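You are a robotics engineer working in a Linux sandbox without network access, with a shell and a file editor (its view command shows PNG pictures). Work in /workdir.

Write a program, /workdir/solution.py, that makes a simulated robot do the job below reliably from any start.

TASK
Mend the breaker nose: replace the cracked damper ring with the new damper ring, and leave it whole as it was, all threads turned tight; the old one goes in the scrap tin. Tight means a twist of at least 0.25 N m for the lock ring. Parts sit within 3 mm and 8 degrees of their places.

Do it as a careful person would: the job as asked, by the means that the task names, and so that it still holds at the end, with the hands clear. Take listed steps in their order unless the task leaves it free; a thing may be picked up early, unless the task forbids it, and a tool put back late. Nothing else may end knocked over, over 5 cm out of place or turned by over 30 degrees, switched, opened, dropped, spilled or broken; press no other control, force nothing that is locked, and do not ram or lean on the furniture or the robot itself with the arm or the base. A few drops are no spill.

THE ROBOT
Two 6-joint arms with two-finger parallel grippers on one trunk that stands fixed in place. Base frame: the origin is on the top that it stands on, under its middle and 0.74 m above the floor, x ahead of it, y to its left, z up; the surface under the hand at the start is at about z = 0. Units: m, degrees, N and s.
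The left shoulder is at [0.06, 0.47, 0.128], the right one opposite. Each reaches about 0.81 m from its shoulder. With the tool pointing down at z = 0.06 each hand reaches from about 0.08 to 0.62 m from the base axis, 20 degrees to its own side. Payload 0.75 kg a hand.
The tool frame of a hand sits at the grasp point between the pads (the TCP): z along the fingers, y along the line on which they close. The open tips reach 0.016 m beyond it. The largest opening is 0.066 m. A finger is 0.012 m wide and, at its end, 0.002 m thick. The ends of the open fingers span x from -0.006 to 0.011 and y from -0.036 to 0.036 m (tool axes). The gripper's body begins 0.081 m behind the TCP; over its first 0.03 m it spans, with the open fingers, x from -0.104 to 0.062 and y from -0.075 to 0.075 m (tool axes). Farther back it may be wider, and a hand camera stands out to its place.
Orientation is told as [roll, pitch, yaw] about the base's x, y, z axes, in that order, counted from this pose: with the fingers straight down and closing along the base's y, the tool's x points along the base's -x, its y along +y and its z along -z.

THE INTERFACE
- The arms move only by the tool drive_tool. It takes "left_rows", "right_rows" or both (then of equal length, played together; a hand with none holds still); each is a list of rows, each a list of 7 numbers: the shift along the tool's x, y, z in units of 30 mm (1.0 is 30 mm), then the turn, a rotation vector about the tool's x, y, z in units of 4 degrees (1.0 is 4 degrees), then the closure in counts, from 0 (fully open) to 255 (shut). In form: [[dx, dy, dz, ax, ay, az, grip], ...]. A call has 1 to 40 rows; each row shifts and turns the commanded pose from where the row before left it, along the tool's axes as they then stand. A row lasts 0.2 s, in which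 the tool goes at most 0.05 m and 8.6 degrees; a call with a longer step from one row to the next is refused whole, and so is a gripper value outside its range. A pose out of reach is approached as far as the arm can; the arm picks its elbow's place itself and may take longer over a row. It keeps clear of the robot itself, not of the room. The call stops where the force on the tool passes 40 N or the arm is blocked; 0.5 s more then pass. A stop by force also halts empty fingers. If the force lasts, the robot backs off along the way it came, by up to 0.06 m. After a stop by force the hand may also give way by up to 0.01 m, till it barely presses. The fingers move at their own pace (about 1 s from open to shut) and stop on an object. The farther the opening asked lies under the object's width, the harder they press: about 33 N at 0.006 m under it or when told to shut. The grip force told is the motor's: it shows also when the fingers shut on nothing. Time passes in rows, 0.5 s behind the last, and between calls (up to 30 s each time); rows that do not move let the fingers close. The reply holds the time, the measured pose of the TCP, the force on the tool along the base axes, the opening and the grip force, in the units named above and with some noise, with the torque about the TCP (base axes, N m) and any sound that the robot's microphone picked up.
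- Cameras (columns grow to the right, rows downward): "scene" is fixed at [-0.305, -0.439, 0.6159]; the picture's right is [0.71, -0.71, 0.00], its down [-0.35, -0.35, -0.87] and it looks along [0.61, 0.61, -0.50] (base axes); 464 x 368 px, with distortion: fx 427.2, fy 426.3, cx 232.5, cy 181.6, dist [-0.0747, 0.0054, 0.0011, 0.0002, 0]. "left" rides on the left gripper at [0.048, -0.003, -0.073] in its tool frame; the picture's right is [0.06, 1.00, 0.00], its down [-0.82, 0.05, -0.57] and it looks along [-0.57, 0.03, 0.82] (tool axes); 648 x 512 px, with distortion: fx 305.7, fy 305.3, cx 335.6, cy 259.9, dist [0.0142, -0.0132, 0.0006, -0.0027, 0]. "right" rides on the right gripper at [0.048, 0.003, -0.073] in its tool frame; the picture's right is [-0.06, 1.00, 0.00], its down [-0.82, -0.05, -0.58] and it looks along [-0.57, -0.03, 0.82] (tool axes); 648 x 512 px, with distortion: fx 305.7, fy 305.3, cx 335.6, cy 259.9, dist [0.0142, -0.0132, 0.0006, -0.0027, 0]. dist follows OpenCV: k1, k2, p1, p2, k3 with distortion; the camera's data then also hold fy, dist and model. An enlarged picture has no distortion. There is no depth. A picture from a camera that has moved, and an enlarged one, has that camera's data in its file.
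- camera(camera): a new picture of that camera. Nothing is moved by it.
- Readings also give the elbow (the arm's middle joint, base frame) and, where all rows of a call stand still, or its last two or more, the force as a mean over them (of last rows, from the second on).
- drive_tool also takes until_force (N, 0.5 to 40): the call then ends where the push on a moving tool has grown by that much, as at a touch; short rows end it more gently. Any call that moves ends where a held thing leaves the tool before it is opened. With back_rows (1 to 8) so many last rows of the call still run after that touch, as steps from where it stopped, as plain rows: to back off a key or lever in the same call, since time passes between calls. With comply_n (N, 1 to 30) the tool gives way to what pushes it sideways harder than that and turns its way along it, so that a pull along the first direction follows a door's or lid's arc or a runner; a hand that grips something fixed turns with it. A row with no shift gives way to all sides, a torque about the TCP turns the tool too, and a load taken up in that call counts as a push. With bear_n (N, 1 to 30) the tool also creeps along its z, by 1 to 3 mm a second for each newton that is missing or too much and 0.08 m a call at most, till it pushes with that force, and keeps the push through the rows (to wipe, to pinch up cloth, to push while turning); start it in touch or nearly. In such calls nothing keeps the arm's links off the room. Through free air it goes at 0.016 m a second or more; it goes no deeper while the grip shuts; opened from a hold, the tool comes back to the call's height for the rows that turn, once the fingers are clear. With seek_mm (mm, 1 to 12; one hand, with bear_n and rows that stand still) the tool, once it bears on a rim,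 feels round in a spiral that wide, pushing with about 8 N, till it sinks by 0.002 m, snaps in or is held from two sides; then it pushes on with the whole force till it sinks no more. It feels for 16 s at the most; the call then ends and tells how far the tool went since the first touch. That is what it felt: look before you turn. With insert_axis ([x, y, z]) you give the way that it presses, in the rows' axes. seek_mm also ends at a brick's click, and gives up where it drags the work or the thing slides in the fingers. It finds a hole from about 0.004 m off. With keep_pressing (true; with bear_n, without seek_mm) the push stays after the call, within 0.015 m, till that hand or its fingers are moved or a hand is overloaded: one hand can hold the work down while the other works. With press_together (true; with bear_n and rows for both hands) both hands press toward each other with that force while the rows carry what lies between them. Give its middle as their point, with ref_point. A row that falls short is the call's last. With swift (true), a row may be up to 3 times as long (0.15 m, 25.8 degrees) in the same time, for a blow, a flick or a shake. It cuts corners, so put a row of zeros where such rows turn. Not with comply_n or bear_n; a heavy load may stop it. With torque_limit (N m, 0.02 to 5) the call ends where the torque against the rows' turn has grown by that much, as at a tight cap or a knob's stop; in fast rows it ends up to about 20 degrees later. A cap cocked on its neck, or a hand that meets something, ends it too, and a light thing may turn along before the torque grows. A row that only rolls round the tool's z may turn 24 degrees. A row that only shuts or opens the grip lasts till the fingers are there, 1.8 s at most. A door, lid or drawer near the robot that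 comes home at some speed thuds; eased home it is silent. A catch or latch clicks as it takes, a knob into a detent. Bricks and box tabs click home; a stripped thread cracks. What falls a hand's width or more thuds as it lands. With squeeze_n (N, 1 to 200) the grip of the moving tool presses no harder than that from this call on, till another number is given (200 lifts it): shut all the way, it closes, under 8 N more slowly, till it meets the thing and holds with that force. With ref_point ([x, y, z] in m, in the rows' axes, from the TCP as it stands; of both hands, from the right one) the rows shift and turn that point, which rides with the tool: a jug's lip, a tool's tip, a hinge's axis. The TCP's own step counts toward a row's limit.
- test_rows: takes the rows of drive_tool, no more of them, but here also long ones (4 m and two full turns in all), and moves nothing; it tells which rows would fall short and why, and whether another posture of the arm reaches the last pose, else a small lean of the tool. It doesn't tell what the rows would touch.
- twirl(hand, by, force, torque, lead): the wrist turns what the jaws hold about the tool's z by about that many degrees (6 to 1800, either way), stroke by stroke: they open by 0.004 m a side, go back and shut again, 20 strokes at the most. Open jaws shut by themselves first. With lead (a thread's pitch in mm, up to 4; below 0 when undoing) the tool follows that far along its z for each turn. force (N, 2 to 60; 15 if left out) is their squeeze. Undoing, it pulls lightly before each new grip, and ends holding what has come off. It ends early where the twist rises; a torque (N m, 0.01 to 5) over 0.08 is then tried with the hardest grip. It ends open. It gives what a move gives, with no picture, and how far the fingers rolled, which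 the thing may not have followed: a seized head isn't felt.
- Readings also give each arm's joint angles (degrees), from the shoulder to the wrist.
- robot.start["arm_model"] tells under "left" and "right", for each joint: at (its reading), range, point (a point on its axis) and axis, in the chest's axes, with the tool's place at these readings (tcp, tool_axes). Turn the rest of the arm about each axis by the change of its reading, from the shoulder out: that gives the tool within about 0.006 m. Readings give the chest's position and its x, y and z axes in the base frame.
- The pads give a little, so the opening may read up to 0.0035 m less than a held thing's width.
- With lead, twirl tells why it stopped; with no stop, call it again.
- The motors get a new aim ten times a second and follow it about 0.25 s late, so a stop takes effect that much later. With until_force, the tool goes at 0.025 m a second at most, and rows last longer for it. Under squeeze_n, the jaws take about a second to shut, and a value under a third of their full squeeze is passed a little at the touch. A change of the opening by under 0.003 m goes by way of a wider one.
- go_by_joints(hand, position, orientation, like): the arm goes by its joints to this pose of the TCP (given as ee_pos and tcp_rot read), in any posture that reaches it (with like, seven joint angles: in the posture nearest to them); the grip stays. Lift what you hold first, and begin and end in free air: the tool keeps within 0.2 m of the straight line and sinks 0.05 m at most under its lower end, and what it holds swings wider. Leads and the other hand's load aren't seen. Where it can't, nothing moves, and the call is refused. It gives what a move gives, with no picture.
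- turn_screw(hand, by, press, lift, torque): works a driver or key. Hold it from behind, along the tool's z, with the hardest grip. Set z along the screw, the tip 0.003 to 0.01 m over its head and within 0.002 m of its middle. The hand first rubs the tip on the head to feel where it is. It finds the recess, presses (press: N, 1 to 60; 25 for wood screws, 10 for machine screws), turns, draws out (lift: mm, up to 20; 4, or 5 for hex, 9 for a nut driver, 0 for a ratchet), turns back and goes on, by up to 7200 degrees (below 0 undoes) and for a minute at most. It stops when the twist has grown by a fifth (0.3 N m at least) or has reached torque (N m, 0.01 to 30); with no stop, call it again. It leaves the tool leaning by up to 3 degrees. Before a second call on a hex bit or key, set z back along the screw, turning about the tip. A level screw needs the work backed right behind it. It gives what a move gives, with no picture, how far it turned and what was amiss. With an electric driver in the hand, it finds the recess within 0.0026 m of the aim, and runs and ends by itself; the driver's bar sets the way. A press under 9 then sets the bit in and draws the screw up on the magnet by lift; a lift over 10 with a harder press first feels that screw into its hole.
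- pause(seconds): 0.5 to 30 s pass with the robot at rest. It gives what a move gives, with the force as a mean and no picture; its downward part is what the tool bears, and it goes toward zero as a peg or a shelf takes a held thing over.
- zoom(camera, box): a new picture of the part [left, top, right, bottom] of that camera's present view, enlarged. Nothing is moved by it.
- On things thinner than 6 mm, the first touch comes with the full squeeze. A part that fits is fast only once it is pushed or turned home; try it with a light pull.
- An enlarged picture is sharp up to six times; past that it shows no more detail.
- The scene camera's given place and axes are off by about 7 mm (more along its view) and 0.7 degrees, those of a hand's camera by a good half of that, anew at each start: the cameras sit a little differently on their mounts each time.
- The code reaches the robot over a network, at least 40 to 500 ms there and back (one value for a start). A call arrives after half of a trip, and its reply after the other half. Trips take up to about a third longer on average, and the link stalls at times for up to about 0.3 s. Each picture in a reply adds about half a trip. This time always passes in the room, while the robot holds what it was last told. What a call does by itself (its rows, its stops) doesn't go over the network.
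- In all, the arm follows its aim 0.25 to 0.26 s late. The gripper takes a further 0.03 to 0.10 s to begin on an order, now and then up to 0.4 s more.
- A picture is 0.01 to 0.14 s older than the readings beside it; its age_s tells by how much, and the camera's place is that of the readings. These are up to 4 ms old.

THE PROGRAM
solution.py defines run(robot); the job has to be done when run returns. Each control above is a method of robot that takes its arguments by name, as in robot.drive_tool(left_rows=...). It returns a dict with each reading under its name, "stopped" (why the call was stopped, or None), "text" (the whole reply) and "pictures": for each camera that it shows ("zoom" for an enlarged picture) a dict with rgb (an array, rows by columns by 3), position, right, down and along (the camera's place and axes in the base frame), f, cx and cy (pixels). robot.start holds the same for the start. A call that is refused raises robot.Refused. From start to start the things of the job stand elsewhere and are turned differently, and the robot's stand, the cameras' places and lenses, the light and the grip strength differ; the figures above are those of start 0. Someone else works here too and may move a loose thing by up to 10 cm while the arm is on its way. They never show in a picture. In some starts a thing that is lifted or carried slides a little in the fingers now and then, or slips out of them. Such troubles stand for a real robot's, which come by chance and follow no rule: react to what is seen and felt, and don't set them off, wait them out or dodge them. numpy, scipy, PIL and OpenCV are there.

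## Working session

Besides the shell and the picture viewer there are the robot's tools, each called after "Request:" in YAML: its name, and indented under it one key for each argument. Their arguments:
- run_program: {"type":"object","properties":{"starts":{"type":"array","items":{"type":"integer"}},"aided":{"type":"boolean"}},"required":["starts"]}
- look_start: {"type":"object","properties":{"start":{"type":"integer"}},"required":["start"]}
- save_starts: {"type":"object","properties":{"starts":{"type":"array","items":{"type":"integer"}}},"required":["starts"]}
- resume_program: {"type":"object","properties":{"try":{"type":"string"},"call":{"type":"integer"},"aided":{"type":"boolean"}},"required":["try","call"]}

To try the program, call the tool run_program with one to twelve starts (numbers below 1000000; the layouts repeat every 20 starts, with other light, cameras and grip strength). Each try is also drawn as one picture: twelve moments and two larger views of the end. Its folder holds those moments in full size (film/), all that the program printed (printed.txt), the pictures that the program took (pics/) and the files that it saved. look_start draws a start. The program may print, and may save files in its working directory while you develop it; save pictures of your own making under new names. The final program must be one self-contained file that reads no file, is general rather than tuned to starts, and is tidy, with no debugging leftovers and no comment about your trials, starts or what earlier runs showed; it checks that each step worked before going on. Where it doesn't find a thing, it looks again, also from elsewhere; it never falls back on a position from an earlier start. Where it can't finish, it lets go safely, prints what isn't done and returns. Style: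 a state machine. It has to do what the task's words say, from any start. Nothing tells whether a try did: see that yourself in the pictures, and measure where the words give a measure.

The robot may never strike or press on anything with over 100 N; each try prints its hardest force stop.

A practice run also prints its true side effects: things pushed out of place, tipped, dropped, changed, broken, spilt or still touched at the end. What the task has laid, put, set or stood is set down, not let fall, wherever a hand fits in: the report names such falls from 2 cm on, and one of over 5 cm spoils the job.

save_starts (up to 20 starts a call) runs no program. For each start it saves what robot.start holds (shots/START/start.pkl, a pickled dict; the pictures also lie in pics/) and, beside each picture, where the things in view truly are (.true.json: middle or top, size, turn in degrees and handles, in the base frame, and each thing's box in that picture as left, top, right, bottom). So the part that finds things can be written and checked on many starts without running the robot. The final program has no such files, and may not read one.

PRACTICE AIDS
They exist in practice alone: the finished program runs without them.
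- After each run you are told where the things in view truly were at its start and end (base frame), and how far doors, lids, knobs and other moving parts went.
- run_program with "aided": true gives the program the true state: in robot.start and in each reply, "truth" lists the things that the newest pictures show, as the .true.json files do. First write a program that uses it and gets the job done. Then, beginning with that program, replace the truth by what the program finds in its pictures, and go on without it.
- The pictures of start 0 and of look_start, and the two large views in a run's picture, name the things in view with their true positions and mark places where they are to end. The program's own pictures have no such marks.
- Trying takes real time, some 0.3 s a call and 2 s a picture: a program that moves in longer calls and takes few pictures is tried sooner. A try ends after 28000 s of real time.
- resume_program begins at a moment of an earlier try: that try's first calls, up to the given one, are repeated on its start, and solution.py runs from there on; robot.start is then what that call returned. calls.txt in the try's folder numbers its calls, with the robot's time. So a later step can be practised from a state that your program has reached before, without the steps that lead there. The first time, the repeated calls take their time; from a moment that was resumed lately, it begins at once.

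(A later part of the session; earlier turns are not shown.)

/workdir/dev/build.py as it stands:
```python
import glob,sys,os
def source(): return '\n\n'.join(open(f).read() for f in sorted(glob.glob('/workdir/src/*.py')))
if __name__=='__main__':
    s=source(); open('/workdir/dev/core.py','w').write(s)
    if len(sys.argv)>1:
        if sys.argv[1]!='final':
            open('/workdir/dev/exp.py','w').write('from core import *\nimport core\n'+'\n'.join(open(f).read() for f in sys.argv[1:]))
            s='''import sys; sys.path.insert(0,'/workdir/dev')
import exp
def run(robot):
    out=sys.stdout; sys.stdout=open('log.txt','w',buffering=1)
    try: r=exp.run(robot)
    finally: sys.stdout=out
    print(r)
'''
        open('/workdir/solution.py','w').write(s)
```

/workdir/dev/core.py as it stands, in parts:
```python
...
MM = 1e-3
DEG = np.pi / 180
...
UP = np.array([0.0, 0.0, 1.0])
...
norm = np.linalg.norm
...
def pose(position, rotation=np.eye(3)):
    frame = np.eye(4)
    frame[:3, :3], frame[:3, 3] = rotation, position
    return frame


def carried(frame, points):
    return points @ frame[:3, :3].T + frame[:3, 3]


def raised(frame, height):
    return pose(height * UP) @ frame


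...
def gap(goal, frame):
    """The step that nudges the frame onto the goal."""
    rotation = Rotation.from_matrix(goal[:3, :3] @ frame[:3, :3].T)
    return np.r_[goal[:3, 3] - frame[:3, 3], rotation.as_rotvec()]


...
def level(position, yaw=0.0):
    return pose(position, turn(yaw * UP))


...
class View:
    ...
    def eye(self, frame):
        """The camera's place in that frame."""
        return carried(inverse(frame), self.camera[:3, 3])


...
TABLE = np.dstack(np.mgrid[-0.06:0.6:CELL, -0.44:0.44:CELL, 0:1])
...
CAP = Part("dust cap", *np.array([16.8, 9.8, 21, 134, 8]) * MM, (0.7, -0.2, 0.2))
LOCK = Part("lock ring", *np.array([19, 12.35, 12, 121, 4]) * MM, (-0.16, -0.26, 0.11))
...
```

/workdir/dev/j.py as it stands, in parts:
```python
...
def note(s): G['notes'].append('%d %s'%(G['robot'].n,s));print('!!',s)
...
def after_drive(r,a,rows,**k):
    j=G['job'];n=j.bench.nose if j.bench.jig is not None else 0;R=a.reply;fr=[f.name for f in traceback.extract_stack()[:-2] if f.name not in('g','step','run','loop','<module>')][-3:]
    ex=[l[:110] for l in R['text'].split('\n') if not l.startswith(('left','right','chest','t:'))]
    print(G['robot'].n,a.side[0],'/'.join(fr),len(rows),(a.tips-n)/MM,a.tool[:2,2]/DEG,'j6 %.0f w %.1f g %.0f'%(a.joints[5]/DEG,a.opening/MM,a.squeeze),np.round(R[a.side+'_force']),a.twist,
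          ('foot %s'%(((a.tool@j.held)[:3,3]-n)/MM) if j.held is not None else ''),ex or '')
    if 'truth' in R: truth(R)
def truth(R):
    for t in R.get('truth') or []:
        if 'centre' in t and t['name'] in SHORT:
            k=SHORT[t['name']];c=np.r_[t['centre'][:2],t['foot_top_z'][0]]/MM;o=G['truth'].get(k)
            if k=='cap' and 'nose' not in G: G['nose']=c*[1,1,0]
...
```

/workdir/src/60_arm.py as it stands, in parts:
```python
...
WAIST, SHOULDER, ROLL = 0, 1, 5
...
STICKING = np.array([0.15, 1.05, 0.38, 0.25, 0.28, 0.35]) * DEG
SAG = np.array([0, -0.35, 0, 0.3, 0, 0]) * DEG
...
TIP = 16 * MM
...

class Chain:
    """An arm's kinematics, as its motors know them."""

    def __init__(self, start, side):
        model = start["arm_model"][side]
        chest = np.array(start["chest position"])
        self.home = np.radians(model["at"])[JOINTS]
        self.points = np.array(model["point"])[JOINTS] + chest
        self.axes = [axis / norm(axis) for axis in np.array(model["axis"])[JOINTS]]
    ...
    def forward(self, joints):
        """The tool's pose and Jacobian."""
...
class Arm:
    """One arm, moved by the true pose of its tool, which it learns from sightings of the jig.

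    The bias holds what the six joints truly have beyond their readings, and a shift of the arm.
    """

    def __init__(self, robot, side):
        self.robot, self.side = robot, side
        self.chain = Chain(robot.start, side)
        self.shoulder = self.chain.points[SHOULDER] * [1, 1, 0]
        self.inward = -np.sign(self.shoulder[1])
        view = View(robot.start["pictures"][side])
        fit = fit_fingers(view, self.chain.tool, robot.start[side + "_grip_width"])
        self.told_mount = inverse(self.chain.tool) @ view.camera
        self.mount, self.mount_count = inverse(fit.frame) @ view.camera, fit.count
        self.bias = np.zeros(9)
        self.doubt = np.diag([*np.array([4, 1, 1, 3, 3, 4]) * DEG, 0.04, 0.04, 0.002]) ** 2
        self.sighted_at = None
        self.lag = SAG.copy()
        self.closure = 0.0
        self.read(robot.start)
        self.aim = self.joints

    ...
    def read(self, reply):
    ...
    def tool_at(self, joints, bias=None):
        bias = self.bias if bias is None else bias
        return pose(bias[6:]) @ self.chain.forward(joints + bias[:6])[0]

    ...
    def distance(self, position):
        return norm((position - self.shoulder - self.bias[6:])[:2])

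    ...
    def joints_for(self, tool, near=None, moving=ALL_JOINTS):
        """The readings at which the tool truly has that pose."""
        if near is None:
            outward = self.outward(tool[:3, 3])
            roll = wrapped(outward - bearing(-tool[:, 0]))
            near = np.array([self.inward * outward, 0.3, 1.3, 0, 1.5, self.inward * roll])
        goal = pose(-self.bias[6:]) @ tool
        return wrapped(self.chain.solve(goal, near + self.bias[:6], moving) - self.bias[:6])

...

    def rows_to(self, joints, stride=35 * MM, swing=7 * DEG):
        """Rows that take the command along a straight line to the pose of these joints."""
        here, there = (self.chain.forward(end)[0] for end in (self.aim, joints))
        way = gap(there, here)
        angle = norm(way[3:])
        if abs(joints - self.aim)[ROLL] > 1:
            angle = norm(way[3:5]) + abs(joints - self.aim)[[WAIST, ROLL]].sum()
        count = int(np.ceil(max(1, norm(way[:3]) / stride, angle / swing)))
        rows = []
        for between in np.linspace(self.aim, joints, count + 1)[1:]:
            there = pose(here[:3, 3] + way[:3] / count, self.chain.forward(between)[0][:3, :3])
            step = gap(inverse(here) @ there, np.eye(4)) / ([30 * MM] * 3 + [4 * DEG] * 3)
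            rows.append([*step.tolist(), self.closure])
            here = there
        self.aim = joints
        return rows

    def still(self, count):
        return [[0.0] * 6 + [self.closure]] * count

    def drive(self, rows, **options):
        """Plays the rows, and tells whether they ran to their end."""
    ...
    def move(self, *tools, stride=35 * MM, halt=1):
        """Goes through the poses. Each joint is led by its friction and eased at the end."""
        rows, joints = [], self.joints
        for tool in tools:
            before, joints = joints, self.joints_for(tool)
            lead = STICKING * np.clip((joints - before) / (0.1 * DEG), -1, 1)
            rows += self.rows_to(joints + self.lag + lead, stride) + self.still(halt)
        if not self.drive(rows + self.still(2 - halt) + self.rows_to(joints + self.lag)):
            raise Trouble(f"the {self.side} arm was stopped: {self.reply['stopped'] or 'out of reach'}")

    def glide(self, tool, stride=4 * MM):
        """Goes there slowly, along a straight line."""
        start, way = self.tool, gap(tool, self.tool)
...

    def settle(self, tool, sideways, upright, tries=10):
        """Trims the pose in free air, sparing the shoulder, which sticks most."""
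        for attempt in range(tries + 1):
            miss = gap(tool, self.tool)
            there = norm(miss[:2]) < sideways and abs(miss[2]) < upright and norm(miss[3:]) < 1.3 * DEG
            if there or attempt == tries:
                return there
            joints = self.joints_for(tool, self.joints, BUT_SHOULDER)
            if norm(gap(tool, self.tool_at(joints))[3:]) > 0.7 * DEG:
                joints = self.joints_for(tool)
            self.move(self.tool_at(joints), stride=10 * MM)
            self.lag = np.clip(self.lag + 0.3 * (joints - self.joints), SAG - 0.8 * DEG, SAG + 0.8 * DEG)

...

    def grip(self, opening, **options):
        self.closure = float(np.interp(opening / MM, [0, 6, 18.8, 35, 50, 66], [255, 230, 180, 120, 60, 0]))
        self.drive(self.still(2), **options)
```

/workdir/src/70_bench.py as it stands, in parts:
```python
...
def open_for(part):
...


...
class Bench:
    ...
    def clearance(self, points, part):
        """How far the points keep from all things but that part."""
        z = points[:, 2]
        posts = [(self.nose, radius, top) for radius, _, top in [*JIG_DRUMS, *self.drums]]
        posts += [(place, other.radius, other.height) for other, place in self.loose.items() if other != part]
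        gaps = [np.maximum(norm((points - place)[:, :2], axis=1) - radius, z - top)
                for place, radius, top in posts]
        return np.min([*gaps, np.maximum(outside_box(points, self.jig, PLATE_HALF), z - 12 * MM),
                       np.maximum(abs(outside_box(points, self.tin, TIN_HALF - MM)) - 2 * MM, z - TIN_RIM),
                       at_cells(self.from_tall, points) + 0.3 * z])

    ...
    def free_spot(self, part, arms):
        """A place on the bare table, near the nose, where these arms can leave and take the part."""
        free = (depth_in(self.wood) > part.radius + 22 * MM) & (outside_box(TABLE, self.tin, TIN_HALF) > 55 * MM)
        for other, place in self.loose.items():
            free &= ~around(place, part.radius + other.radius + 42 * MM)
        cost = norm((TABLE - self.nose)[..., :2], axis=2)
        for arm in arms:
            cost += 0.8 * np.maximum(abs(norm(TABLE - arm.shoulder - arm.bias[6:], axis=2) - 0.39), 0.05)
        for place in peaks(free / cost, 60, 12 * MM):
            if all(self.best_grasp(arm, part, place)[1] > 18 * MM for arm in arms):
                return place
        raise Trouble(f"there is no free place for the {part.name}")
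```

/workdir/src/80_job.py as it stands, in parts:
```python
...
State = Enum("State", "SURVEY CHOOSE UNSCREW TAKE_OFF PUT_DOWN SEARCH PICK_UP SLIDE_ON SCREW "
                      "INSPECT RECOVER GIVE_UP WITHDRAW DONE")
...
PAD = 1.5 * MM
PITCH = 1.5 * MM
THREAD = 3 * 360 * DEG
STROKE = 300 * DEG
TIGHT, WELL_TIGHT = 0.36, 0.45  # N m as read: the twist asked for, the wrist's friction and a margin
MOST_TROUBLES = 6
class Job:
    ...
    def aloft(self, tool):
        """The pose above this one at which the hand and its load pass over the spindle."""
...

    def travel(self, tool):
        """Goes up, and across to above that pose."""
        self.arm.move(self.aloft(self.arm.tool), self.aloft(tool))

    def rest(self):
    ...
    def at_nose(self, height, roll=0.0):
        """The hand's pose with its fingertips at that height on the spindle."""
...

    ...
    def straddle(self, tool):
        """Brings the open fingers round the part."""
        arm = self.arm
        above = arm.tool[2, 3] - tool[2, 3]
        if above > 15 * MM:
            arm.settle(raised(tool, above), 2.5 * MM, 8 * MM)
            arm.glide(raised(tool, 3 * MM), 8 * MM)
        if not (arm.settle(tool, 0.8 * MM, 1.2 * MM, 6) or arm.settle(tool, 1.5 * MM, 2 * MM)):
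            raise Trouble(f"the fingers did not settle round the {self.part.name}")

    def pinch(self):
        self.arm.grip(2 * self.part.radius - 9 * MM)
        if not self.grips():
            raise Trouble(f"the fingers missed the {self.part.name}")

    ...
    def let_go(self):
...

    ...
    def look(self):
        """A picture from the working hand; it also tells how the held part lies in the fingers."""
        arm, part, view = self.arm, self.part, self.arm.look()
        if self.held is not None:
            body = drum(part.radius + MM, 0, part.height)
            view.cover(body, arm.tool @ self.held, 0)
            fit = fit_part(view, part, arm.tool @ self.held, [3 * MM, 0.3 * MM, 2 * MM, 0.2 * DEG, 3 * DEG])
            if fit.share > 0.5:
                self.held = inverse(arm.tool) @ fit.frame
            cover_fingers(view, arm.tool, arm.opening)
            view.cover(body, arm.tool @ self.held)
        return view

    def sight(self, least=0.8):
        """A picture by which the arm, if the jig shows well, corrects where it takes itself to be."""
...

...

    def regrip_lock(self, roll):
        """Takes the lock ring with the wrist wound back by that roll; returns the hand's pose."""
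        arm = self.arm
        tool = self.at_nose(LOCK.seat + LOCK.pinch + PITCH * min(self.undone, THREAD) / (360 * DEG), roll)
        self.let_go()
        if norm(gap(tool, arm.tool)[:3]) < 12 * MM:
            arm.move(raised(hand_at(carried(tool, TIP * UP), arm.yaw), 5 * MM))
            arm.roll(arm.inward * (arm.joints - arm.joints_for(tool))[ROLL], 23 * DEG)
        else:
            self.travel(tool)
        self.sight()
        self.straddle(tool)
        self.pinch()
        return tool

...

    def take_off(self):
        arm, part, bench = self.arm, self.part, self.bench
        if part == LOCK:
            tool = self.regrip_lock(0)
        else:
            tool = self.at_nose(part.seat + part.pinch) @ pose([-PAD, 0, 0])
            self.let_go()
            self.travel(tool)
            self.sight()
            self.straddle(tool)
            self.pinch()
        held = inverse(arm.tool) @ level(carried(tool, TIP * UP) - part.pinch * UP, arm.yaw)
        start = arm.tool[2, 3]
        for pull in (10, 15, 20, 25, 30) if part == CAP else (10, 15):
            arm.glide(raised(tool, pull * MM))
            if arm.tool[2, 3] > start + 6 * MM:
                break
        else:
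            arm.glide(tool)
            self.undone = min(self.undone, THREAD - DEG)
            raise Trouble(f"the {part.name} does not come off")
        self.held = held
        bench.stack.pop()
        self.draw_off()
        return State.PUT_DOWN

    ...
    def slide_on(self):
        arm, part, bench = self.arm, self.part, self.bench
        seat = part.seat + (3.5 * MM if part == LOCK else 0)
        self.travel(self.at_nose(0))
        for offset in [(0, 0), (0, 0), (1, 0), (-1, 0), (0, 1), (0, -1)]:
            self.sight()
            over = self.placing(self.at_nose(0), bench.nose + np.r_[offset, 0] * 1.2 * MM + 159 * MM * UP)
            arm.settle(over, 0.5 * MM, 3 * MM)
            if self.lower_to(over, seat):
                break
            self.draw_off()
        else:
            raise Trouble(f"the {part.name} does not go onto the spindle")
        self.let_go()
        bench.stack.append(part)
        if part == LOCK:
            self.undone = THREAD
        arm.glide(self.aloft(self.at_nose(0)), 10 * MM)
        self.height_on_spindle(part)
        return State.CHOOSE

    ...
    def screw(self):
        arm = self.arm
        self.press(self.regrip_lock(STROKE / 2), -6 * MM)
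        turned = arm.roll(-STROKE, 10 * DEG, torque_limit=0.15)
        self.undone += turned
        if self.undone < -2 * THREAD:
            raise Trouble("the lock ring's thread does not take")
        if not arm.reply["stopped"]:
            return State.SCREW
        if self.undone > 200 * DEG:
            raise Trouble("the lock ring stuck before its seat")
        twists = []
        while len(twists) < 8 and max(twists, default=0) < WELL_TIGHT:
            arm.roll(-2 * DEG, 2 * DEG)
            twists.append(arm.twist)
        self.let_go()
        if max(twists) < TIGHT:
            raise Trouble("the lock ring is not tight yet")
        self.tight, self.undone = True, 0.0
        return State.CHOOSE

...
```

```bash
cd /workdir && cat > dev/ed.py <<'E'
def ed(f,*pairs):
    f='/workdir/src/'+f;s=open(f).read()
    for p in pairs:
        if len(p)==2:
            assert s.count(p[0])==1,(s.count(p[0]),p[0]);s=s.replace(*p)
        else:
            i=s.index(p[0]);j=s.index(p[1],i+1) if p[1] else len(s);s=s[:i]+p[2]+s[j:]
    open(f,'w').write(s)
E
cd dev; python3 - <<'E'
from ed import ed
ed('60_arm.py',
("beyond their readings, and a shift of the arm.","beyond their readings, a shift of the whole arm\n    and a shift of the fingers off the wrist's axis."),
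("np.zeros(9)","np.zeros(11)"),("0.04, 0.04, 0.002])","*np.array([40, 40, 2, 1.5, 1.5]) * MM])"),
("return pose(bias[6:]) @ self.chain.forward(joints + bias[:6])[0]","return pose(bias[6:9]) @ self.chain.forward(joints + bias[:6])[0] @ pose([*bias[9:], 0])"),
("goal = pose(-self.bias[6:]) @ tool","goal = pose(-self.bias[6:9]) @ tool @ pose([*-self.bias[9:], 0])"),
("return norm((position - self.shoulder - self.bias[6:])[:2])","return norm((position - self.shoulder - self.bias[6:9])[..., :2], axis=-1)"),
("self.lag = SAG.copy()","self.lag, self.sticking = SAG, STICKING"),
("    def rows_to(","        for between",'''    def roll_rows(self, angle, swing):
        """Rows that turn the hand about its own axis, anticlockwise from above."""
        count = int(np.ceil(abs(angle) / swing + 1e-9))
        self.aim = self.aim - self.inward * angle * np.eye(6)[ROLL]
        return [[0, 0, 0, 0, 0, float(-angle / count / (4 * DEG)), self.closure]] * count

    def rows_to(self, joints, stride=35 * MM):
        """Rows that take the command along a straight line to the pose of these joints."""
        roll = self.inward * (self.aim - joints)[ROLL]
        rows = self.roll_rows(roll, 22 * DEG) if abs(roll) > 45 * DEG else []
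        here, there = (self.chain.forward(end)[0] for end in (self.aim, joints))
        way = gap(there, here)
        count = int(np.ceil(max(1, norm(way[:3]) / stride, norm(way[3:]) / (7 * DEG))))
'''),
("lead = STICKING * np.clip((joints - before) / (0.1 * DEG), -1, 1)","lead = self.sticking * senses(joints - before)"),
("class Chain:",'''def senses(turns):
    return np.clip(turns / (0.1 * DEG), -1, 1)


class Chain:'''),
("            self.move(self.tool_at(joints), stride=10 * MM)\n","    def grip(",'''            sense = senses(joints - self.joints)
            self.move(self.tool_at(joints), stride=10 * MM)
            short = joints - self.joints
            self.lag = np.clip(self.lag + 0.2 * short, SAG - 0.8 * DEG, SAG + 0.8 * DEG)
            self.sticking = np.clip(self.sticking + 0.3 * short * sense, 0.3 * STICKING, 1.6 * STICKING)

    def roll(self, angle, swing, **options):
        """Rolls the hand, and tells how far it turned."""
        before = self.joints[ROLL]
        self.drive(self.roll_rows(angle, swing), **options)
        return self.inward * (before - self.joints[ROLL])

'''),
("    def grip(",None,'''    def spread(self, opening):
        """Sets the opening for the moves to come."""
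        self.closure = float(np.interp(opening / MM, [0, 6, 18.8, 35, 50, 66], [255, 230, 180, 120, 60, 0]))

    def grip(self, opening):
        self.spread(opening)
        self.drive(self.still(2))
'''))
ed('70_bench.py',("abs(norm(TABLE - arm.shoulder - arm.bias[6:], axis=2) - 0.39)","abs(arm.distance(TABLE) - 0.39)"),("+ 0.3 * z","+ 0.4 * z"))
ed('80_job.py',
('''        self.arm.move(self.aloft(self.arm.tool), self.aloft(tool))
''','''        route = [self.arm.tool]
        for point in (self.aloft(self.arm.tool), self.aloft(tool)):
            way = gap(point, route[-1])
            if norm(way[:3]) > 7 * MM or norm(way[3:]) > 4 * DEG:
                route.append(point)
        if route[1:]:
            self.arm.move(*route[1:])
'''),
("arm.settle(raised(tool, above), 2.5 * MM, 8 * MM)\n            arm.glide(raised(tool, 3 * MM), 8 * MM)","arm.settle(raised(tool, above), 3.5 * MM, 8 * MM)\n            arm.glide(raised(tool, 2 * MM), 10 * MM)"),
("arm.settle(tool, 0.8 * MM, 1.2 * MM, 6) or arm.settle(tool, 1.5 * MM, 2 * MM)","arm.settle(tool, 1.1 * MM, 1.4 * MM, 4) or arm.settle(tool, 1.8 * MM, 2 * MM)"),
("    def pinch(self):\n        self.arm.grip(2 * self.part.radius - 9 * MM)",'''    def pinch(self, shut=False):
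        """Grips the part. Unless shut, the fingers stop short of the spindle if the part slips out."""
        self.arm.grip(0 if shut else 2 * self.part.bore)'''),
("    def regrip_lock(","    def take_off(",'''    def take_hold(self, roll=0.0, shut=False):
        """Grips the top part on the spindle, with the wrist at that roll; returns the hand's pose."""
        arm, part = self.arm, self.part
        rise = PITCH * np.clip(self.undone, 0, THREAD) / (360 * DEG) if part == LOCK else 0
        tool = self.at_nose(part.seat + rise + part.pinch, roll) @ pose([0 if shut else -PAD, 0, 0])
        if norm(gap(tool, arm.tool)[:3]) < 12 * MM:
            self.let_go()
            arm.move(raised(tool, 2 * MM))
        else:
            arm.spread(open_for(part))
            self.travel(tool)
        self.sight()
        self.straddle(tool)
        self.pinch(shut)
        return tool

    def unscrew(self):
        self.take_hold(-STROKE / 2, shut=True)
        self.tight = False
        self.undone += self.arm.roll(STROKE, 15 * DEG)
        return State.UNSCREW if self.undone < THREAD + 60 * DEG else State.TAKE_OFF

'''),
("        if part == LOCK:\n            tool = self.regrip_lock(0)","        held = inverse","        tool = self.take_hold()\n"),
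("level(carried(tool, TIP * UP) - part.pinch * UP, arm.yaw)","level(bench.nose + (tool[2, 3] - TIP - part.pinch) * UP, arm.yaw)"),
("(10, 15, 20, 25, 30) if part == CAP else (10, 15)","(15, 21, 27, 33) if part == CAP else (15, 21)"),("start + 6 * MM","start + 4.5 * MM"),
("        self.let_go()\n        self.travel(tool)\n        for height","        arm.spread(open_for(part))\n        self.travel(tool)\n        for height"),
("arm.settle(over, 0.5 * MM, 3 * MM)","arm.settle(over, 0.7 * MM, 4 * MM, 6)"),("159 * MM","161 * MM"),
("self.regrip_lock(STROKE / 2)","self.take_hold(STROKE / 2, shut=True)"),
("turned = arm.roll(-STROKE, 10 * DEG,","turned = arm.roll(-STROKE, (15 if self.undone > 1.3 * STROKE else 8) * DEG,"),
("len(twists) < 8","len(twists) < 10"),("arm.roll(-2 * DEG, 2 * DEG)","arm.roll(-2.5 * DEG, 3 * DEG)"),("0.36, 0.45","0.38, 0.5"),
)
E
cd ..; python3 - <<'E'
s=open('dev/j.py').read()
s=s.replace("    if 'truth' in R: truth(R)\n","    if 'truth' in R: truth(R)\n    for l in ex:\n        if 'heard' in l and l not in('heard: pop','heard: snap'): note(l)\n")
open('dev/j.py','w').write(s)
E
python3 dev/build.py dev/j.py
```

```text
(no output)
```

Request:
run_program:
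  starts: [20,21,23,24,27,30,31,32,34,35,38,39]
  aided: true

```text
start 20: the program ran to its end; ended at 335 s after 183 calls; force stops 0; side effects: none; picture: runs/015_start20/film.png
truly, at the start (base frame, m): new damper ring middle [0.289, 0.136, 0.007], turned 169.0 degrees; grip sleeve middle [0.285, 0.04, 0.105], turned -90.0 degrees; lock ring middle [0.285, 0.04, 0.127], turned -90.0 degrees; dust cap middle [0.285, 0.04, 0.145], turned -90.0 degrees; cracked damper ring middle [0.285, 0.04, 0.073], turned -90.0 degrees; scrap tin top [0.175, -0.059, 0.004], turned -86.0 degrees; scrap tin middle [0.175, -0.059, 0.018], turned -86.0 degrees; breaker leaflet middle [0.532, 0.169, 0.133], turned -88.0 degrees
truly, at the end (base frame, m): new damper ring middle [0.289, 0.136, 0.007], turned 169.0 degrees; thrust collar middle [0.123, 0.058, 0.005], turned -130.0 degrees; grip sleeve middle [0.209, 0.183, 0.016], turned -89.0 degrees; lock ring middle [0.368, 0.157, 0.006], turned 173.0 degrees; dust cap middle [0.191, 0.101, 0.011], turned 122.0 degrees; cracked damper ring middle [0.174, -0.058, 0.011], turned -56.0 degrees; scrap tin top [0.176, -0.06, 0.004], turned -86.0 degrees; breaker leaflet middle [0.532, 0.169, 0.133], turned -88.0 degrees; demolition breaker middle [0.539, -0.374, 0.04], turned -90.0 degrees
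calls 183 t 335 real 670 ['151 new PICK_UP: the new damper ring is not where it was', '157 new PICK_UP: the new damper ring is not where it was', '163 new PICK_UP: the new damper ring is not where it was', '169 new PICK_UP: the new damper ring is not where it was', '175 new PICK_UP: the new damper ring is not where it was', '181 new PICK_UP: the new damper ring is not where it was']

start 21: the program ran to its end; ended at 661 s after 326 calls; force stops 0; side effects: none; picture: runs/015_start21/film.png
truly, at the start (base frame, m): new damper ring middle [0.219, 0.215, 0.007], turned -90.0 degrees; thrust collar middle [0.235, -0.01, 0.084], turned -90.0 degrees; grip sleeve middle [0.235, -0.01, 0.105], turned -90.0 degrees; lock ring middle [0.235, -0.01, 0.127], turned -90.0 degrees; dust cap middle [0.235, -0.01, 0.145], turned -90.0 degrees; cracked damper ring middle [0.235, -0.01, 0.073], turned -90.0 degrees; scrap tin top [0.142, -0.137, 0.004], turned -94.0 degrees; scrap tin middle [0.142, -0.137, 0.018], turned -94.0 degrees; breaker leaflet middle [0.487, 0.076, 0.133], turned -87.0 degrees
truly, at the end (base frame, m): new damper ring middle [0.235, -0.01, 0.073], turned -103.0 degrees; thrust collar middle [0.235, -0.01, 0.084], turned -130.0 degrees; grip sleeve middle [0.235, -0.01, 0.105], turned -89.0 degrees; lock ring middle [0.235, -0.01, 0.127], turned 8.0 degrees; dust cap middle [0.235, -0.01, 0.145], turned -79.0 degrees; cracked damper ring middle [0.141, -0.138, 0.011], turned -131.0 degrees; scrap tin top [0.142, -0.136, 0.004], turned -94.0 degrees; demolition breaker middle [0.489, -0.424, 0.04], turned -90.0 degrees; breaker leaflet middle [0.487, 0.076, 0.133], turned -87.0 degrees; scrap tin middle [0.142,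 -0.136, 0.018], turned -94.0 degrees
calls 326 t 661 real 1121 ['141 old e held thing left the tool; the commanded pose is now the measured one', '165 new PICK_UP: the new damper ring is not where it was', '171 new PICK_UP: the new damper ring is not where it was']

start 23: the program ran to its end; ended at 670 s after 330 calls; force stops 0; side effects: none; picture: runs/015_start23/film.png
truly, at the start (base frame, m): new damper ring middle [0.32, 0.098, 0.007], turned 147.0 degrees; grip sleeve middle [0.235, -0.01, 0.105], turned -90.0 degrees; lock ring middle [0.235, -0.01, 0.127], turned -90.0 degrees; dust cap middle [0.235, -0.01, 0.145], turned -90.0 degrees; cracked damper ring middle [0.235, -0.01, 0.073], turned -90.0 degrees; scrap tin top [0.227, -0.168, 0.004], turned -110.0 degrees; scrap tin middle [0.227, -0.168, 0.018], turned -110.0 degrees; breaker leaflet middle [0.493, 0.121, 0.133], turned -92.0 degrees
truly, at the end (base frame, m): new damper ring middle [0.235, -0.01, 0.073], turned 153.0 degrees; thrust collar middle [0.235, -0.01, 0.084], turned -90.0 degrees; grip sleeve middle [0.235, -0.01, 0.105], turned -90.0 degrees; lock ring middle [0.235, -0.01, 0.127], turned 3.0 degrees; dust cap middle [0.235, -0.01, 0.145], turned -90.0 degrees; cracked damper ring middle [0.225, -0.166, 0.011], turned -178.0 degrees; scrap tin top [0.228, -0.168, 0.004], turned -110.0 degrees; demolition breaker middle [0.489, -0.424, 0.04], turned -90.0 degrees; breaker leaflet middle [0.493, 0.121, 0.133], turned -92.0 degrees; scrap tin middle [0.228, -0.168, 0.018], turned -110.0 degrees
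calls 330 t 670 real 1136 ['148 new PICK_UP: the new damper ring is not where it was', '154 new PICK_UP: the new damper ring is not where it was', '160 new PICK_UP: the new damper ring is not where it was', '166 new PICK_UP: the new damper ring is not where it was', '172 new PICK_UP: the new damper ring is not where it was']

start 24: the program ran to its end; ended at 327 s after 175 calls; force stops 0; side effects: none; picture: runs/015_start24/film.png
truly, at the start (base frame, m): new damper ring middle [0.266, 0.086, 0.007], turned -176.0 degrees; grip sleeve middle [0.235, -0.01, 0.105], turned -90.0 degrees; lock ring middle [0.235, -0.01, 0.127], turned -90.0 degrees; dust cap middle [0.235, -0.01, 0.145], turned -90.0 degrees; cracked damper ring middle [0.235, -0.01, 0.073], turned -90.0 degrees; scrap tin top [0.193, -0.207, 0.004], turned -88.0 degrees; scrap tin middle [0.193, -0.207, 0.018], turned -88.0 degrees; breaker leaflet middle [0.496, 0.092, 0.133], turned -86.0 degrees
truly, at the end (base frame, m): new damper ring middle [0.266, 0.086, 0.007], turned -176.0 degrees; thrust collar middle [0.302, -0.18, 0.005], turned -120.0 degrees; grip sleeve middle [0.124, 0.026, 0.016], turned -6.0 degrees; lock ring middle [0.132, -0.059, 0.006], turned 174.0 degrees; dust cap middle [0.304, -0.101, 0.011], turned 157.0 degrees; cracked damper ring middle [0.193, -0.206, 0.011], turned -151.0 degrees; scrap tin top [0.193, -0.207, 0.004], turned -88.0 degrees; scrap tin middle [0.193, -0.207, 0.018], turned -88.0 degrees; demolition breaker middle [0.489, -0.424, 0.04], turned -90.0 degrees; breaker leaflet middle [0.496, 0.092, 0.133], turned -86.0 degrees
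calls 175 t 327 real 637 ['143 new PICK_UP: the new damper ring is not where it was', '149 new PICK_UP: the new damper ring is not where it was', '155 new PICK_UP: the new damper ring is not where it was', '161 new PICK_UP: the new damper ring is not where it was', '167 new PICK_UP: the new damper ring is not where it was', '173 new PICK_UP: the new damper ring is not where it was']

start 27: the program ran to its end; ended at 141 s after 65 calls; force stops 0; side effects: none; picture: runs/015_start27/film.png
truly, at the start (base frame, m): new damper ring middle [0.095, 0.196, 0.007], turned -4.0 degrees; grip sleeve middle [0.185, -0.01, 0.105], turned -90.0 degrees; lock ring middle [0.185, -0.01, 0.127], turned -90.0 degrees; dust cap middle [0.185, -0.01, 0.145], turned -90.0 degrees; cracked damper ring middle [0.185, -0.01, 0.073], turned -90.0 degrees; scrap tin top [0.165, -0.257, 0.004], turned -96.0 degrees; breaker leaflet middle [0.363, 0.087, 0.133], turned -80.0 degrees; scrap tin middle [0.165, -0.257, 0.018], turned -96.0 degrees; demolition breaker middle [0.439, -0.424, 0.04], turned -90.0 degrees
truly, at the end (base frame, m): new damper ring middle [0.095, 0.196, 0.007], turned -4.0 degrees; thrust collar middle [0.185, -0.01, 0.084], turned -90.0 degrees; grip sleeve middle [0.185, -0.01, 0.105], turned -90.0 degrees; lock ring middle [0.185, -0.01, 0.127], turned -90.0 degrees; dust cap middle [0.185, -0.01, 0.145], turned -90.0 degrees; cracked damper ring middle [0.185, -0.01, 0.073], turned -90.0 degrees; scrap tin top [0.165, -0.257, 0.004], turned -96.0 degrees; demolition breaker middle [0.439, -0.424, 0.04], turned -90.0 degrees; breaker leaflet middle [0.363, 0.087, 0.133], turned -80.0 degrees; scrap tin middle [0.165,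 -0.257, 0.018], turned -96.0 degrees
calls 65 t 141 real 222 ['35 cap TAKE_OFF: the fingers missed the dust cap', '41 cap TAKE_OFF: the fingers missed the dust cap', '46 cap TAKE_OFF: the fingers missed the dust cap', '51 cap TAKE_OFF: the fingers missed the dust cap', '57 cap TAKE_OFF: the fingers missed the dust cap', '63 cap TAKE_OFF: the fingers missed the dust cap']

start 30: the program ran to its end; ended at 376 s after 184 calls; force stops 0; side effects: none; picture: runs/015_start30/film.png
truly, at the start (base frame, m): new damper ring middle [0.326, 0.128, 0.007], turned 85.0 degrees; grip sleeve middle [0.335, -0.01, 0.105], turned -90.0 degrees; lock ring middle [0.335, -0.01, 0.127], turned -90.0 degrees; dust cap middle [0.335, -0.01, 0.145], turned -90.0 degrees; cracked damper ring middle [0.335, -0.01, 0.073], turned -90.0 degrees; scrap tin top [0.444, -0.183, 0.004], turned -61.0 degrees; breaker leaflet middle [0.502, 0.149, 0.133], turned -90.0 degrees; scrap tin middle [0.444, -0.183, 0.018], turned -61.0 degrees; extension bar middle [0.035, 0.29, 0.009], turned -94.0 degrees
truly, at the end (base frame, m): new damper ring middle [0.155, -0.025, 0.007], turned 67.0 degrees; thrust collar middle [0.321, -0.185, 0.005], turned -92.0 degrees; grip sleeve middle [0.233, 0.024, 0.016], turned 21.0 degrees; lock ring middle [0.229, -0.065, 0.006], turned 158.0 degrees; dust cap middle [0.289, -0.112, 0.011], turned 107.0 degrees; cracked damper ring middle [0.443, -0.181, 0.011], turned -120.0 degrees; scrap tin top [0.445, -0.183, 0.004], turned -61.0 degrees; breaker leaflet middle [0.502, 0.149, 0.133], turned -90.0 degrees; scrap tin middle [0.445, -0.183, 0.018], turned -61.0 degrees; demolition breaker middle [0.589, -0.424, 0.04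], turned -90.0 degrees; extension bar middle [0.035, 0.29, 0.009], turned -94.0 degrees
calls 184 t 376 real 679 ['172 new PICK_UP: the right arm does not reach that far', '174 new PICK_UP: the right arm does not reach that far', '176 new PICK_UP: the right arm does not reach that far', '178 new PICK_UP: the right arm does not reach that far', '180 new PICK_UP: the right arm does not reach that far', '182 new PICK_UP: the right arm does not reach that far']

start 31: the program ran to its end; ended at 670 s after 304 calls; force stops 0; side effects: none; picture: runs/015_start31/film.png
truly, at the start (base frame, m): thrust collar middle [0.235, -0.01, 0.084], turned -90.0 degrees; grip sleeve middle [0.235, -0.01, 0.105], turned -90.0 degrees; lock ring middle [0.235, -0.01, 0.127], turned -90.0 degrees; dust cap middle [0.235, -0.01, 0.145], turned -90.0 degrees; cracked damper ring middle [0.235, -0.01, 0.073], turned -90.0 degrees; scrap tin top [0.248, -0.245, 0.004], turned -117.0 degrees; breaker leaflet middle [0.507, 0.107, 0.133], turned -88.0 degrees; scrap tin middle [0.248, -0.245, 0.018], turned -117.0 degrees
truly, at the end (base frame, m): new damper ring middle [0.235, -0.01, 0.073], turned 124.0 degrees; thrust collar middle [0.235, -0.01, 0.084], turned -89.0 degrees; grip sleeve middle [0.235, -0.01, 0.105], turned -100.0 degrees; lock ring middle [0.235, -0.01, 0.127], turned 2.0 degrees; dust cap middle [0.235, -0.01, 0.145], turned -90.0 degrees; cracked damper ring middle [0.248, -0.241, 0.011], turned 172.0 degrees; scrap tin top [0.248, -0.245, 0.004], turned -117.0 degrees; demolition breaker middle [0.489, -0.424, 0.04], turned -90.0 degrees; breaker leaflet middle [0.507, 0.107, 0.133], turned -88.0 degrees; scrap tin middle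 [0.248, -0.245, 0.018], turned -117.0 degrees
calls 304 t 670 real 1116 []

start 32: the program ran to its end; ended at 505 s after 253 calls; force stops 2, the hardest at 51 N; side effects: none; picture: runs/015_start32/film.png
truly, at the start (base frame, m): new damper ring middle [0.283, 0.162, 0.007], turned 31.0 degrees; thrust collar middle [0.285, 0.04, 0.084], turned -90.0 degrees; grip sleeve middle [0.285, 0.04, 0.105], turned -90.0 degrees; lock ring middle [0.285, 0.04, 0.127], turned -90.0 degrees; dust cap middle [0.285, 0.04, 0.145], turned -90.0 degrees; cracked damper ring middle [0.285, 0.04, 0.073], turned -90.0 degrees; scrap tin top [0.212, -0.148, 0.004], turned -92.0 degrees; breaker leaflet middle [0.478, 0.076, 0.133], turned -86.0 degrees; scrap tin middle [0.212, -0.148, 0.018], turned -92.0 degrees
truly, at the end (base frame, m): new damper ring middle [0.283, 0.162, 0.007], turned 31.0 degrees; thrust collar middle [0.109, 0.044, 0.005], turned -91.0 degrees; grip sleeve middle [0.184, -0.005, 0.016], turned 178.0 degrees; lock ring middle [0.199, 0.157, 0.006], turned -19.0 degrees; dust cap middle [0.182, 0.083, 0.011], turned 139.0 degrees; cracked damper ring middle [0.285, 0.04, 0.073], turned -71.0 degrees; scrap tin top [0.212, -0.148, 0.004], turned -92.0 degrees; demolition breaker middle [0.539, -0.374, 0.04], turned -90.0 degrees; breaker leaflet middle [0.478, 0.076, 0.133], turned -86.0 degrees; scrap tin middle [0.212, -0.148, 0.018], turned -92.0 degrees
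calls 253 t 505 real 906 ['154 old TAKE_OFF: the fingers did not settle round the cracked damper ring', '172 old s are from after the stop); the commanded pose is now the measured one', '200 old TAKE_OFF: the fingers did not settle round the cracked damper ring', '222 old TAKE_OFF: the fingers did not settle round the cracked damper ring', '230 old s are from after the stop); the commanded pose is now the measured one', '251 old TAKE_OFF: the fingers did not settle round the cracked damper ring']

start 34: the program ran to its end; ended at 699 s after 313 calls; force stops 1, the hardest at 45 N; side effects: none; picture: runs/015_start34/film.png
truly, at the start (base frame, m): new damper ring middle [0.247, -0.048, 0.007], turned -84.0 degrees; grip sleeve middle [0.185, 0.04, 0.105], turned -90.0 degrees; lock ring middle [0.185, 0.04, 0.127], turned -90.0 degrees; dust cap middle [0.185, 0.04, 0.145], turned -90.0 degrees; cracked damper ring middle [0.185, 0.04, 0.073], turned -90.0 degrees; scrap tin top [0.136, -0.202, 0.004], turned -61.0 degrees; breaker leaflet middle [0.428, 0.077, 0.133], turned -82.0 degrees; scrap tin middle [0.136, -0.202, 0.018], turned -61.0 degrees; demolition breaker middle [0.439, -0.374, 0.04], turned -90.0 degrees
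truly, at the end (base frame, m): new damper ring middle [0.185, 0.04, 0.073], turned 57.0 degrees; grip sleeve middle [0.185, 0.04, 0.105], turned -89.0 degrees; lock ring middle [0.185, 0.04, 0.127], turned 9.0 degrees; dust cap middle [0.185, 0.04, 0.145], turned -90.0 degrees; cracked damper ring middle [0.137, -0.204, 0.011], turned -133.0 degrees; scrap tin top [0.137, -0.201, 0.004], turned -61.0 degrees; demolition breaker middle [0.439, -0.374, 0.04], turned -90.0 degrees; breaker leaflet middle [0.428, 0.077, 0.133], turned -82.0 degrees; scrap tin middle [0.137, -0.201, 0.018], turned -61.0 degrees
calls 313 t 699 real 1152 ["184 collar (hand on the robot's body); the commanded pose is now the measured one"]

start 35: the program ran to its end; ended at 578 s after 309 calls; force stops 0; side effects: none; picture: runs/015_start35/film.png
truly, at the start (base frame, m): new damper ring middle [0.147, 0.024, 0.007], turned 61.0 degrees; grip sleeve middle [0.235, -0.01, 0.105], turned -90.0 degrees; lock ring middle [0.235, -0.01, 0.127], turned -90.0 degrees; dust cap middle [0.235, -0.01, 0.145], turned -90.0 degrees; cracked damper ring middle [0.235, -0.01, 0.073], turned -90.0 degrees; scrap tin top [0.275, -0.226, 0.004], turned -90.0 degrees; scrap tin middle [0.275, -0.226, 0.018], turned -90.0 degrees; demolition breaker middle [0.489, -0.424, 0.04], turned -90.0 degrees; breaker leaflet middle [0.444, 0.132, 0.133], turned -78.0 degrees
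truly, at the end (base frame, m): new damper ring middle [0.235, -0.01, 0.073], turned -53.0 degrees; thrust collar middle [0.235, -0.01, 0.084], turned -91.0 degrees; grip sleeve middle [0.235, -0.01, 0.105], turned -92.0 degrees; lock ring middle [0.235, -0.01, 0.127], turned 2.0 degrees; dust cap middle [0.235, -0.01, 0.145], turned -90.0 degrees; cracked damper ring middle [0.275, -0.224, 0.011], turned -153.0 degrees; scrap tin top [0.276, -0.225, 0.004], turned -90.0 degrees; breaker leaflet middle [0.444, 0.132, 0.133], turned -78.0 degrees; scrap tin middle [0.276, -0.225, 0.018], turned -90.0 degrees; demolition breaker middle [0.489, -0.424, 0.04], turned -90.0 degrees
calls 309 t 578 real 1008 []

start 38: the program ran to its end; ended at 316 s after 176 calls; force stops 0; side effects: none; picture: runs/015_start38/film.png
truly, at the start (base frame, m): new damper ring middle [0.114, -0.018, 0.007], turned 36.0 degrees; grip sleeve middle [0.235, -0.01, 0.105], turned -90.0 degrees; lock ring middle [0.235, -0.01, 0.127], turned -90.0 degrees; dust cap middle [0.235, -0.01, 0.145], turned -90.0 degrees; cracked damper ring middle [0.235, -0.01, 0.073], turned -90.0 degrees; scrap tin top [0.174, -0.243, 0.004], turned -123.0 degrees; scrap tin middle [0.174, -0.243, 0.018], turned -123.0 degrees; breaker leaflet middle [0.481, 0.038, 0.133], turned -85.0 degrees; demolition breaker middle [0.489, -0.424, 0.04], turned -90.0 degrees
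truly, at the end (base frame, m): new damper ring middle [0.114, -0.018, 0.007], turned 36.0 degrees; thrust collar middle [0.066, -0.094, 0.005], turned -129.0 degrees; grip sleeve middle [0.323, -0.106, 0.016], turned 134.0 degrees; lock ring middle [0.149, -0.096, 0.006], turned 150.0 degrees; dust cap middle [0.239, -0.123, 0.011], turned 114.0 degrees; cracked damper ring middle [0.174, -0.243, 0.011], turned -14.0 degrees; scrap tin top [0.174, -0.243, 0.004], turned -123.0 degrees; demolition breaker middle [0.489, -0.424, 0.04], turned -90.0 degrees; scrap tin middle [0.174, -0.243, 0.018], turned -123.0 degrees; breaker leaflet middle [0.481, 0.038, 0.133], turned -85.0 degrees
calls 176 t 316 real 633 ['142 new PICK_UP: the new damper ring is not where it was', '148 new PICK_UP: the new damper ring is not where it was', '154 new PICK_UP: the new damper ring is not where it was', '160 new PICK_UP: the new damper ring is not where it was', '166 new PICK_UP: the new damper ring is not where it was', '174 new PICK_UP: the new damper ring is not where it was']

start 39: the program ran to its end; ended at 45 s after 24 calls; force stops 0; side effects: none; picture: runs/015_start39/film.png
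truly, at the start (base frame, m): new damper ring middle [0.212, -0.129, 0.007], turned -162.0 degrees; thrust collar middle [0.235, -0.01, 0.084], turned -90.0 degrees; grip sleeve middle [0.235, -0.01, 0.105], turned -90.0 degrees; lock ring middle [0.235, -0.01, 0.127], turned -90.0 degrees; dust cap middle [0.235, -0.01, 0.145], turned -90.0 degrees; cracked damper ring middle [0.235, -0.01, 0.073], turned -90.0 degrees; scrap tin top [0.192, -0.255, 0.004], turned -91.0 degrees; scrap tin middle [0.192, -0.255, 0.018], turned -91.0 degrees; demolition breaker middle [0.489, -0.424, 0.04], turned -90.0 degrees; breaker leaflet middle [0.432, 0.112, 0.133], turned -88.0 degrees
truly, at the end (base frame, m): new damper ring middle [0.212, -0.129, 0.007], turned -162.0 degrees; thrust collar middle [0.235, -0.01, 0.084], turned -90.0 degrees; grip sleeve middle [0.235, -0.01, 0.105], turned -90.0 degrees; lock ring middle [0.235, -0.01, 0.127], turned -90.0 degrees; dust cap middle [0.235, -0.01, 0.145], turned -90.0 degrees; cracked damper ring middle [0.235, -0.01, 0.073], turned -90.0 degrees; scrap tin top [0.192, -0.255, 0.004], turned -91.0 degrees; demolition breaker middle [0.489, -0.424, 0.04], turned -90.0 degrees; scrap tin middle [0.192, -0.255, 0.018], turned -91.0 degrees; breaker leaflet middle [0.432, 0.112, 0.133], turned -88.0 degrees
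calls 24 t 45 real 68 ['12 None  arm on something outside); the commanded pose is now the measured one', '14 None hand): the arm was blocked; the commanded pose is now the measured one', '16 None  arm on something outside); the commanded pose is now the measured one', '18 None  arm on something outside); the commanded pose is now the measured one', '20 None  arm on something outside); the commanded pose is now the measured one', '22 None hand): the arm was blocked; the commanded pose is now the measured one']
```

```bash
cd /workdir; ls; ls src dev runs; wc -l src/*
```

```text
dev
pics
runs
shots
solution.py
src
start0
v
dev:
S.pkl
S12.pkl
__pycache__
a1.py
a2.py
a3.py
a4.py
a5.py
a6.py
build.py
cfg.py
core.py
draw.py
e0.py
e1.py
e2.py
e3.py
e4.py
ed.py
exp.py
j.py
kin0.py
lab.py
lg.sh
m2.py
mont.py
plot.py
pm.py
rec.py
t1.py
t2.py
t3.py
t4.py
t5.py
t6.py
t7.py
t8.py
vis0.py

runs:
002_start10
003_start0
003_start8
004_start0
004_start14
004_start6
004_start8
005_start0
005_start14
005_start8
006_start8
007_start2
007_start8
008_start2
008_start8
009_start8
010_start8
011_start8
012_start100
012_start103
012_start105
012_start106
012_start107
012_start110
012_start111
012_start113
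012_start114
012_start115
012_start118
012_start119
013_start8
014_start5
014_start8
015_start20
015_start21
015_start23
015_start24
015_start27
015_start30
015_start31
015_start32
015_start34
015_start35
015_start38
015_start39

src:
00_head.py
10_geometry.py
20_edges.py
30_fingers.py
35_table.py
40_jig.py
45_tin.py
50_parts.py
60_arm.py
70_bench.py
80_job.py
   17 src/00_head.py
   54 src/10_geometry.py
  164 src/20_edges.py
   34 src/30_fingers.py
   44 src/35_table.py
   89 src/40_jig.py
   23 src/45_tin.py
   93 src/50_parts.py
  265 src/60_arm.py
  118 src/70_bench.py
  442 src/80_job.py
 1343 total
```

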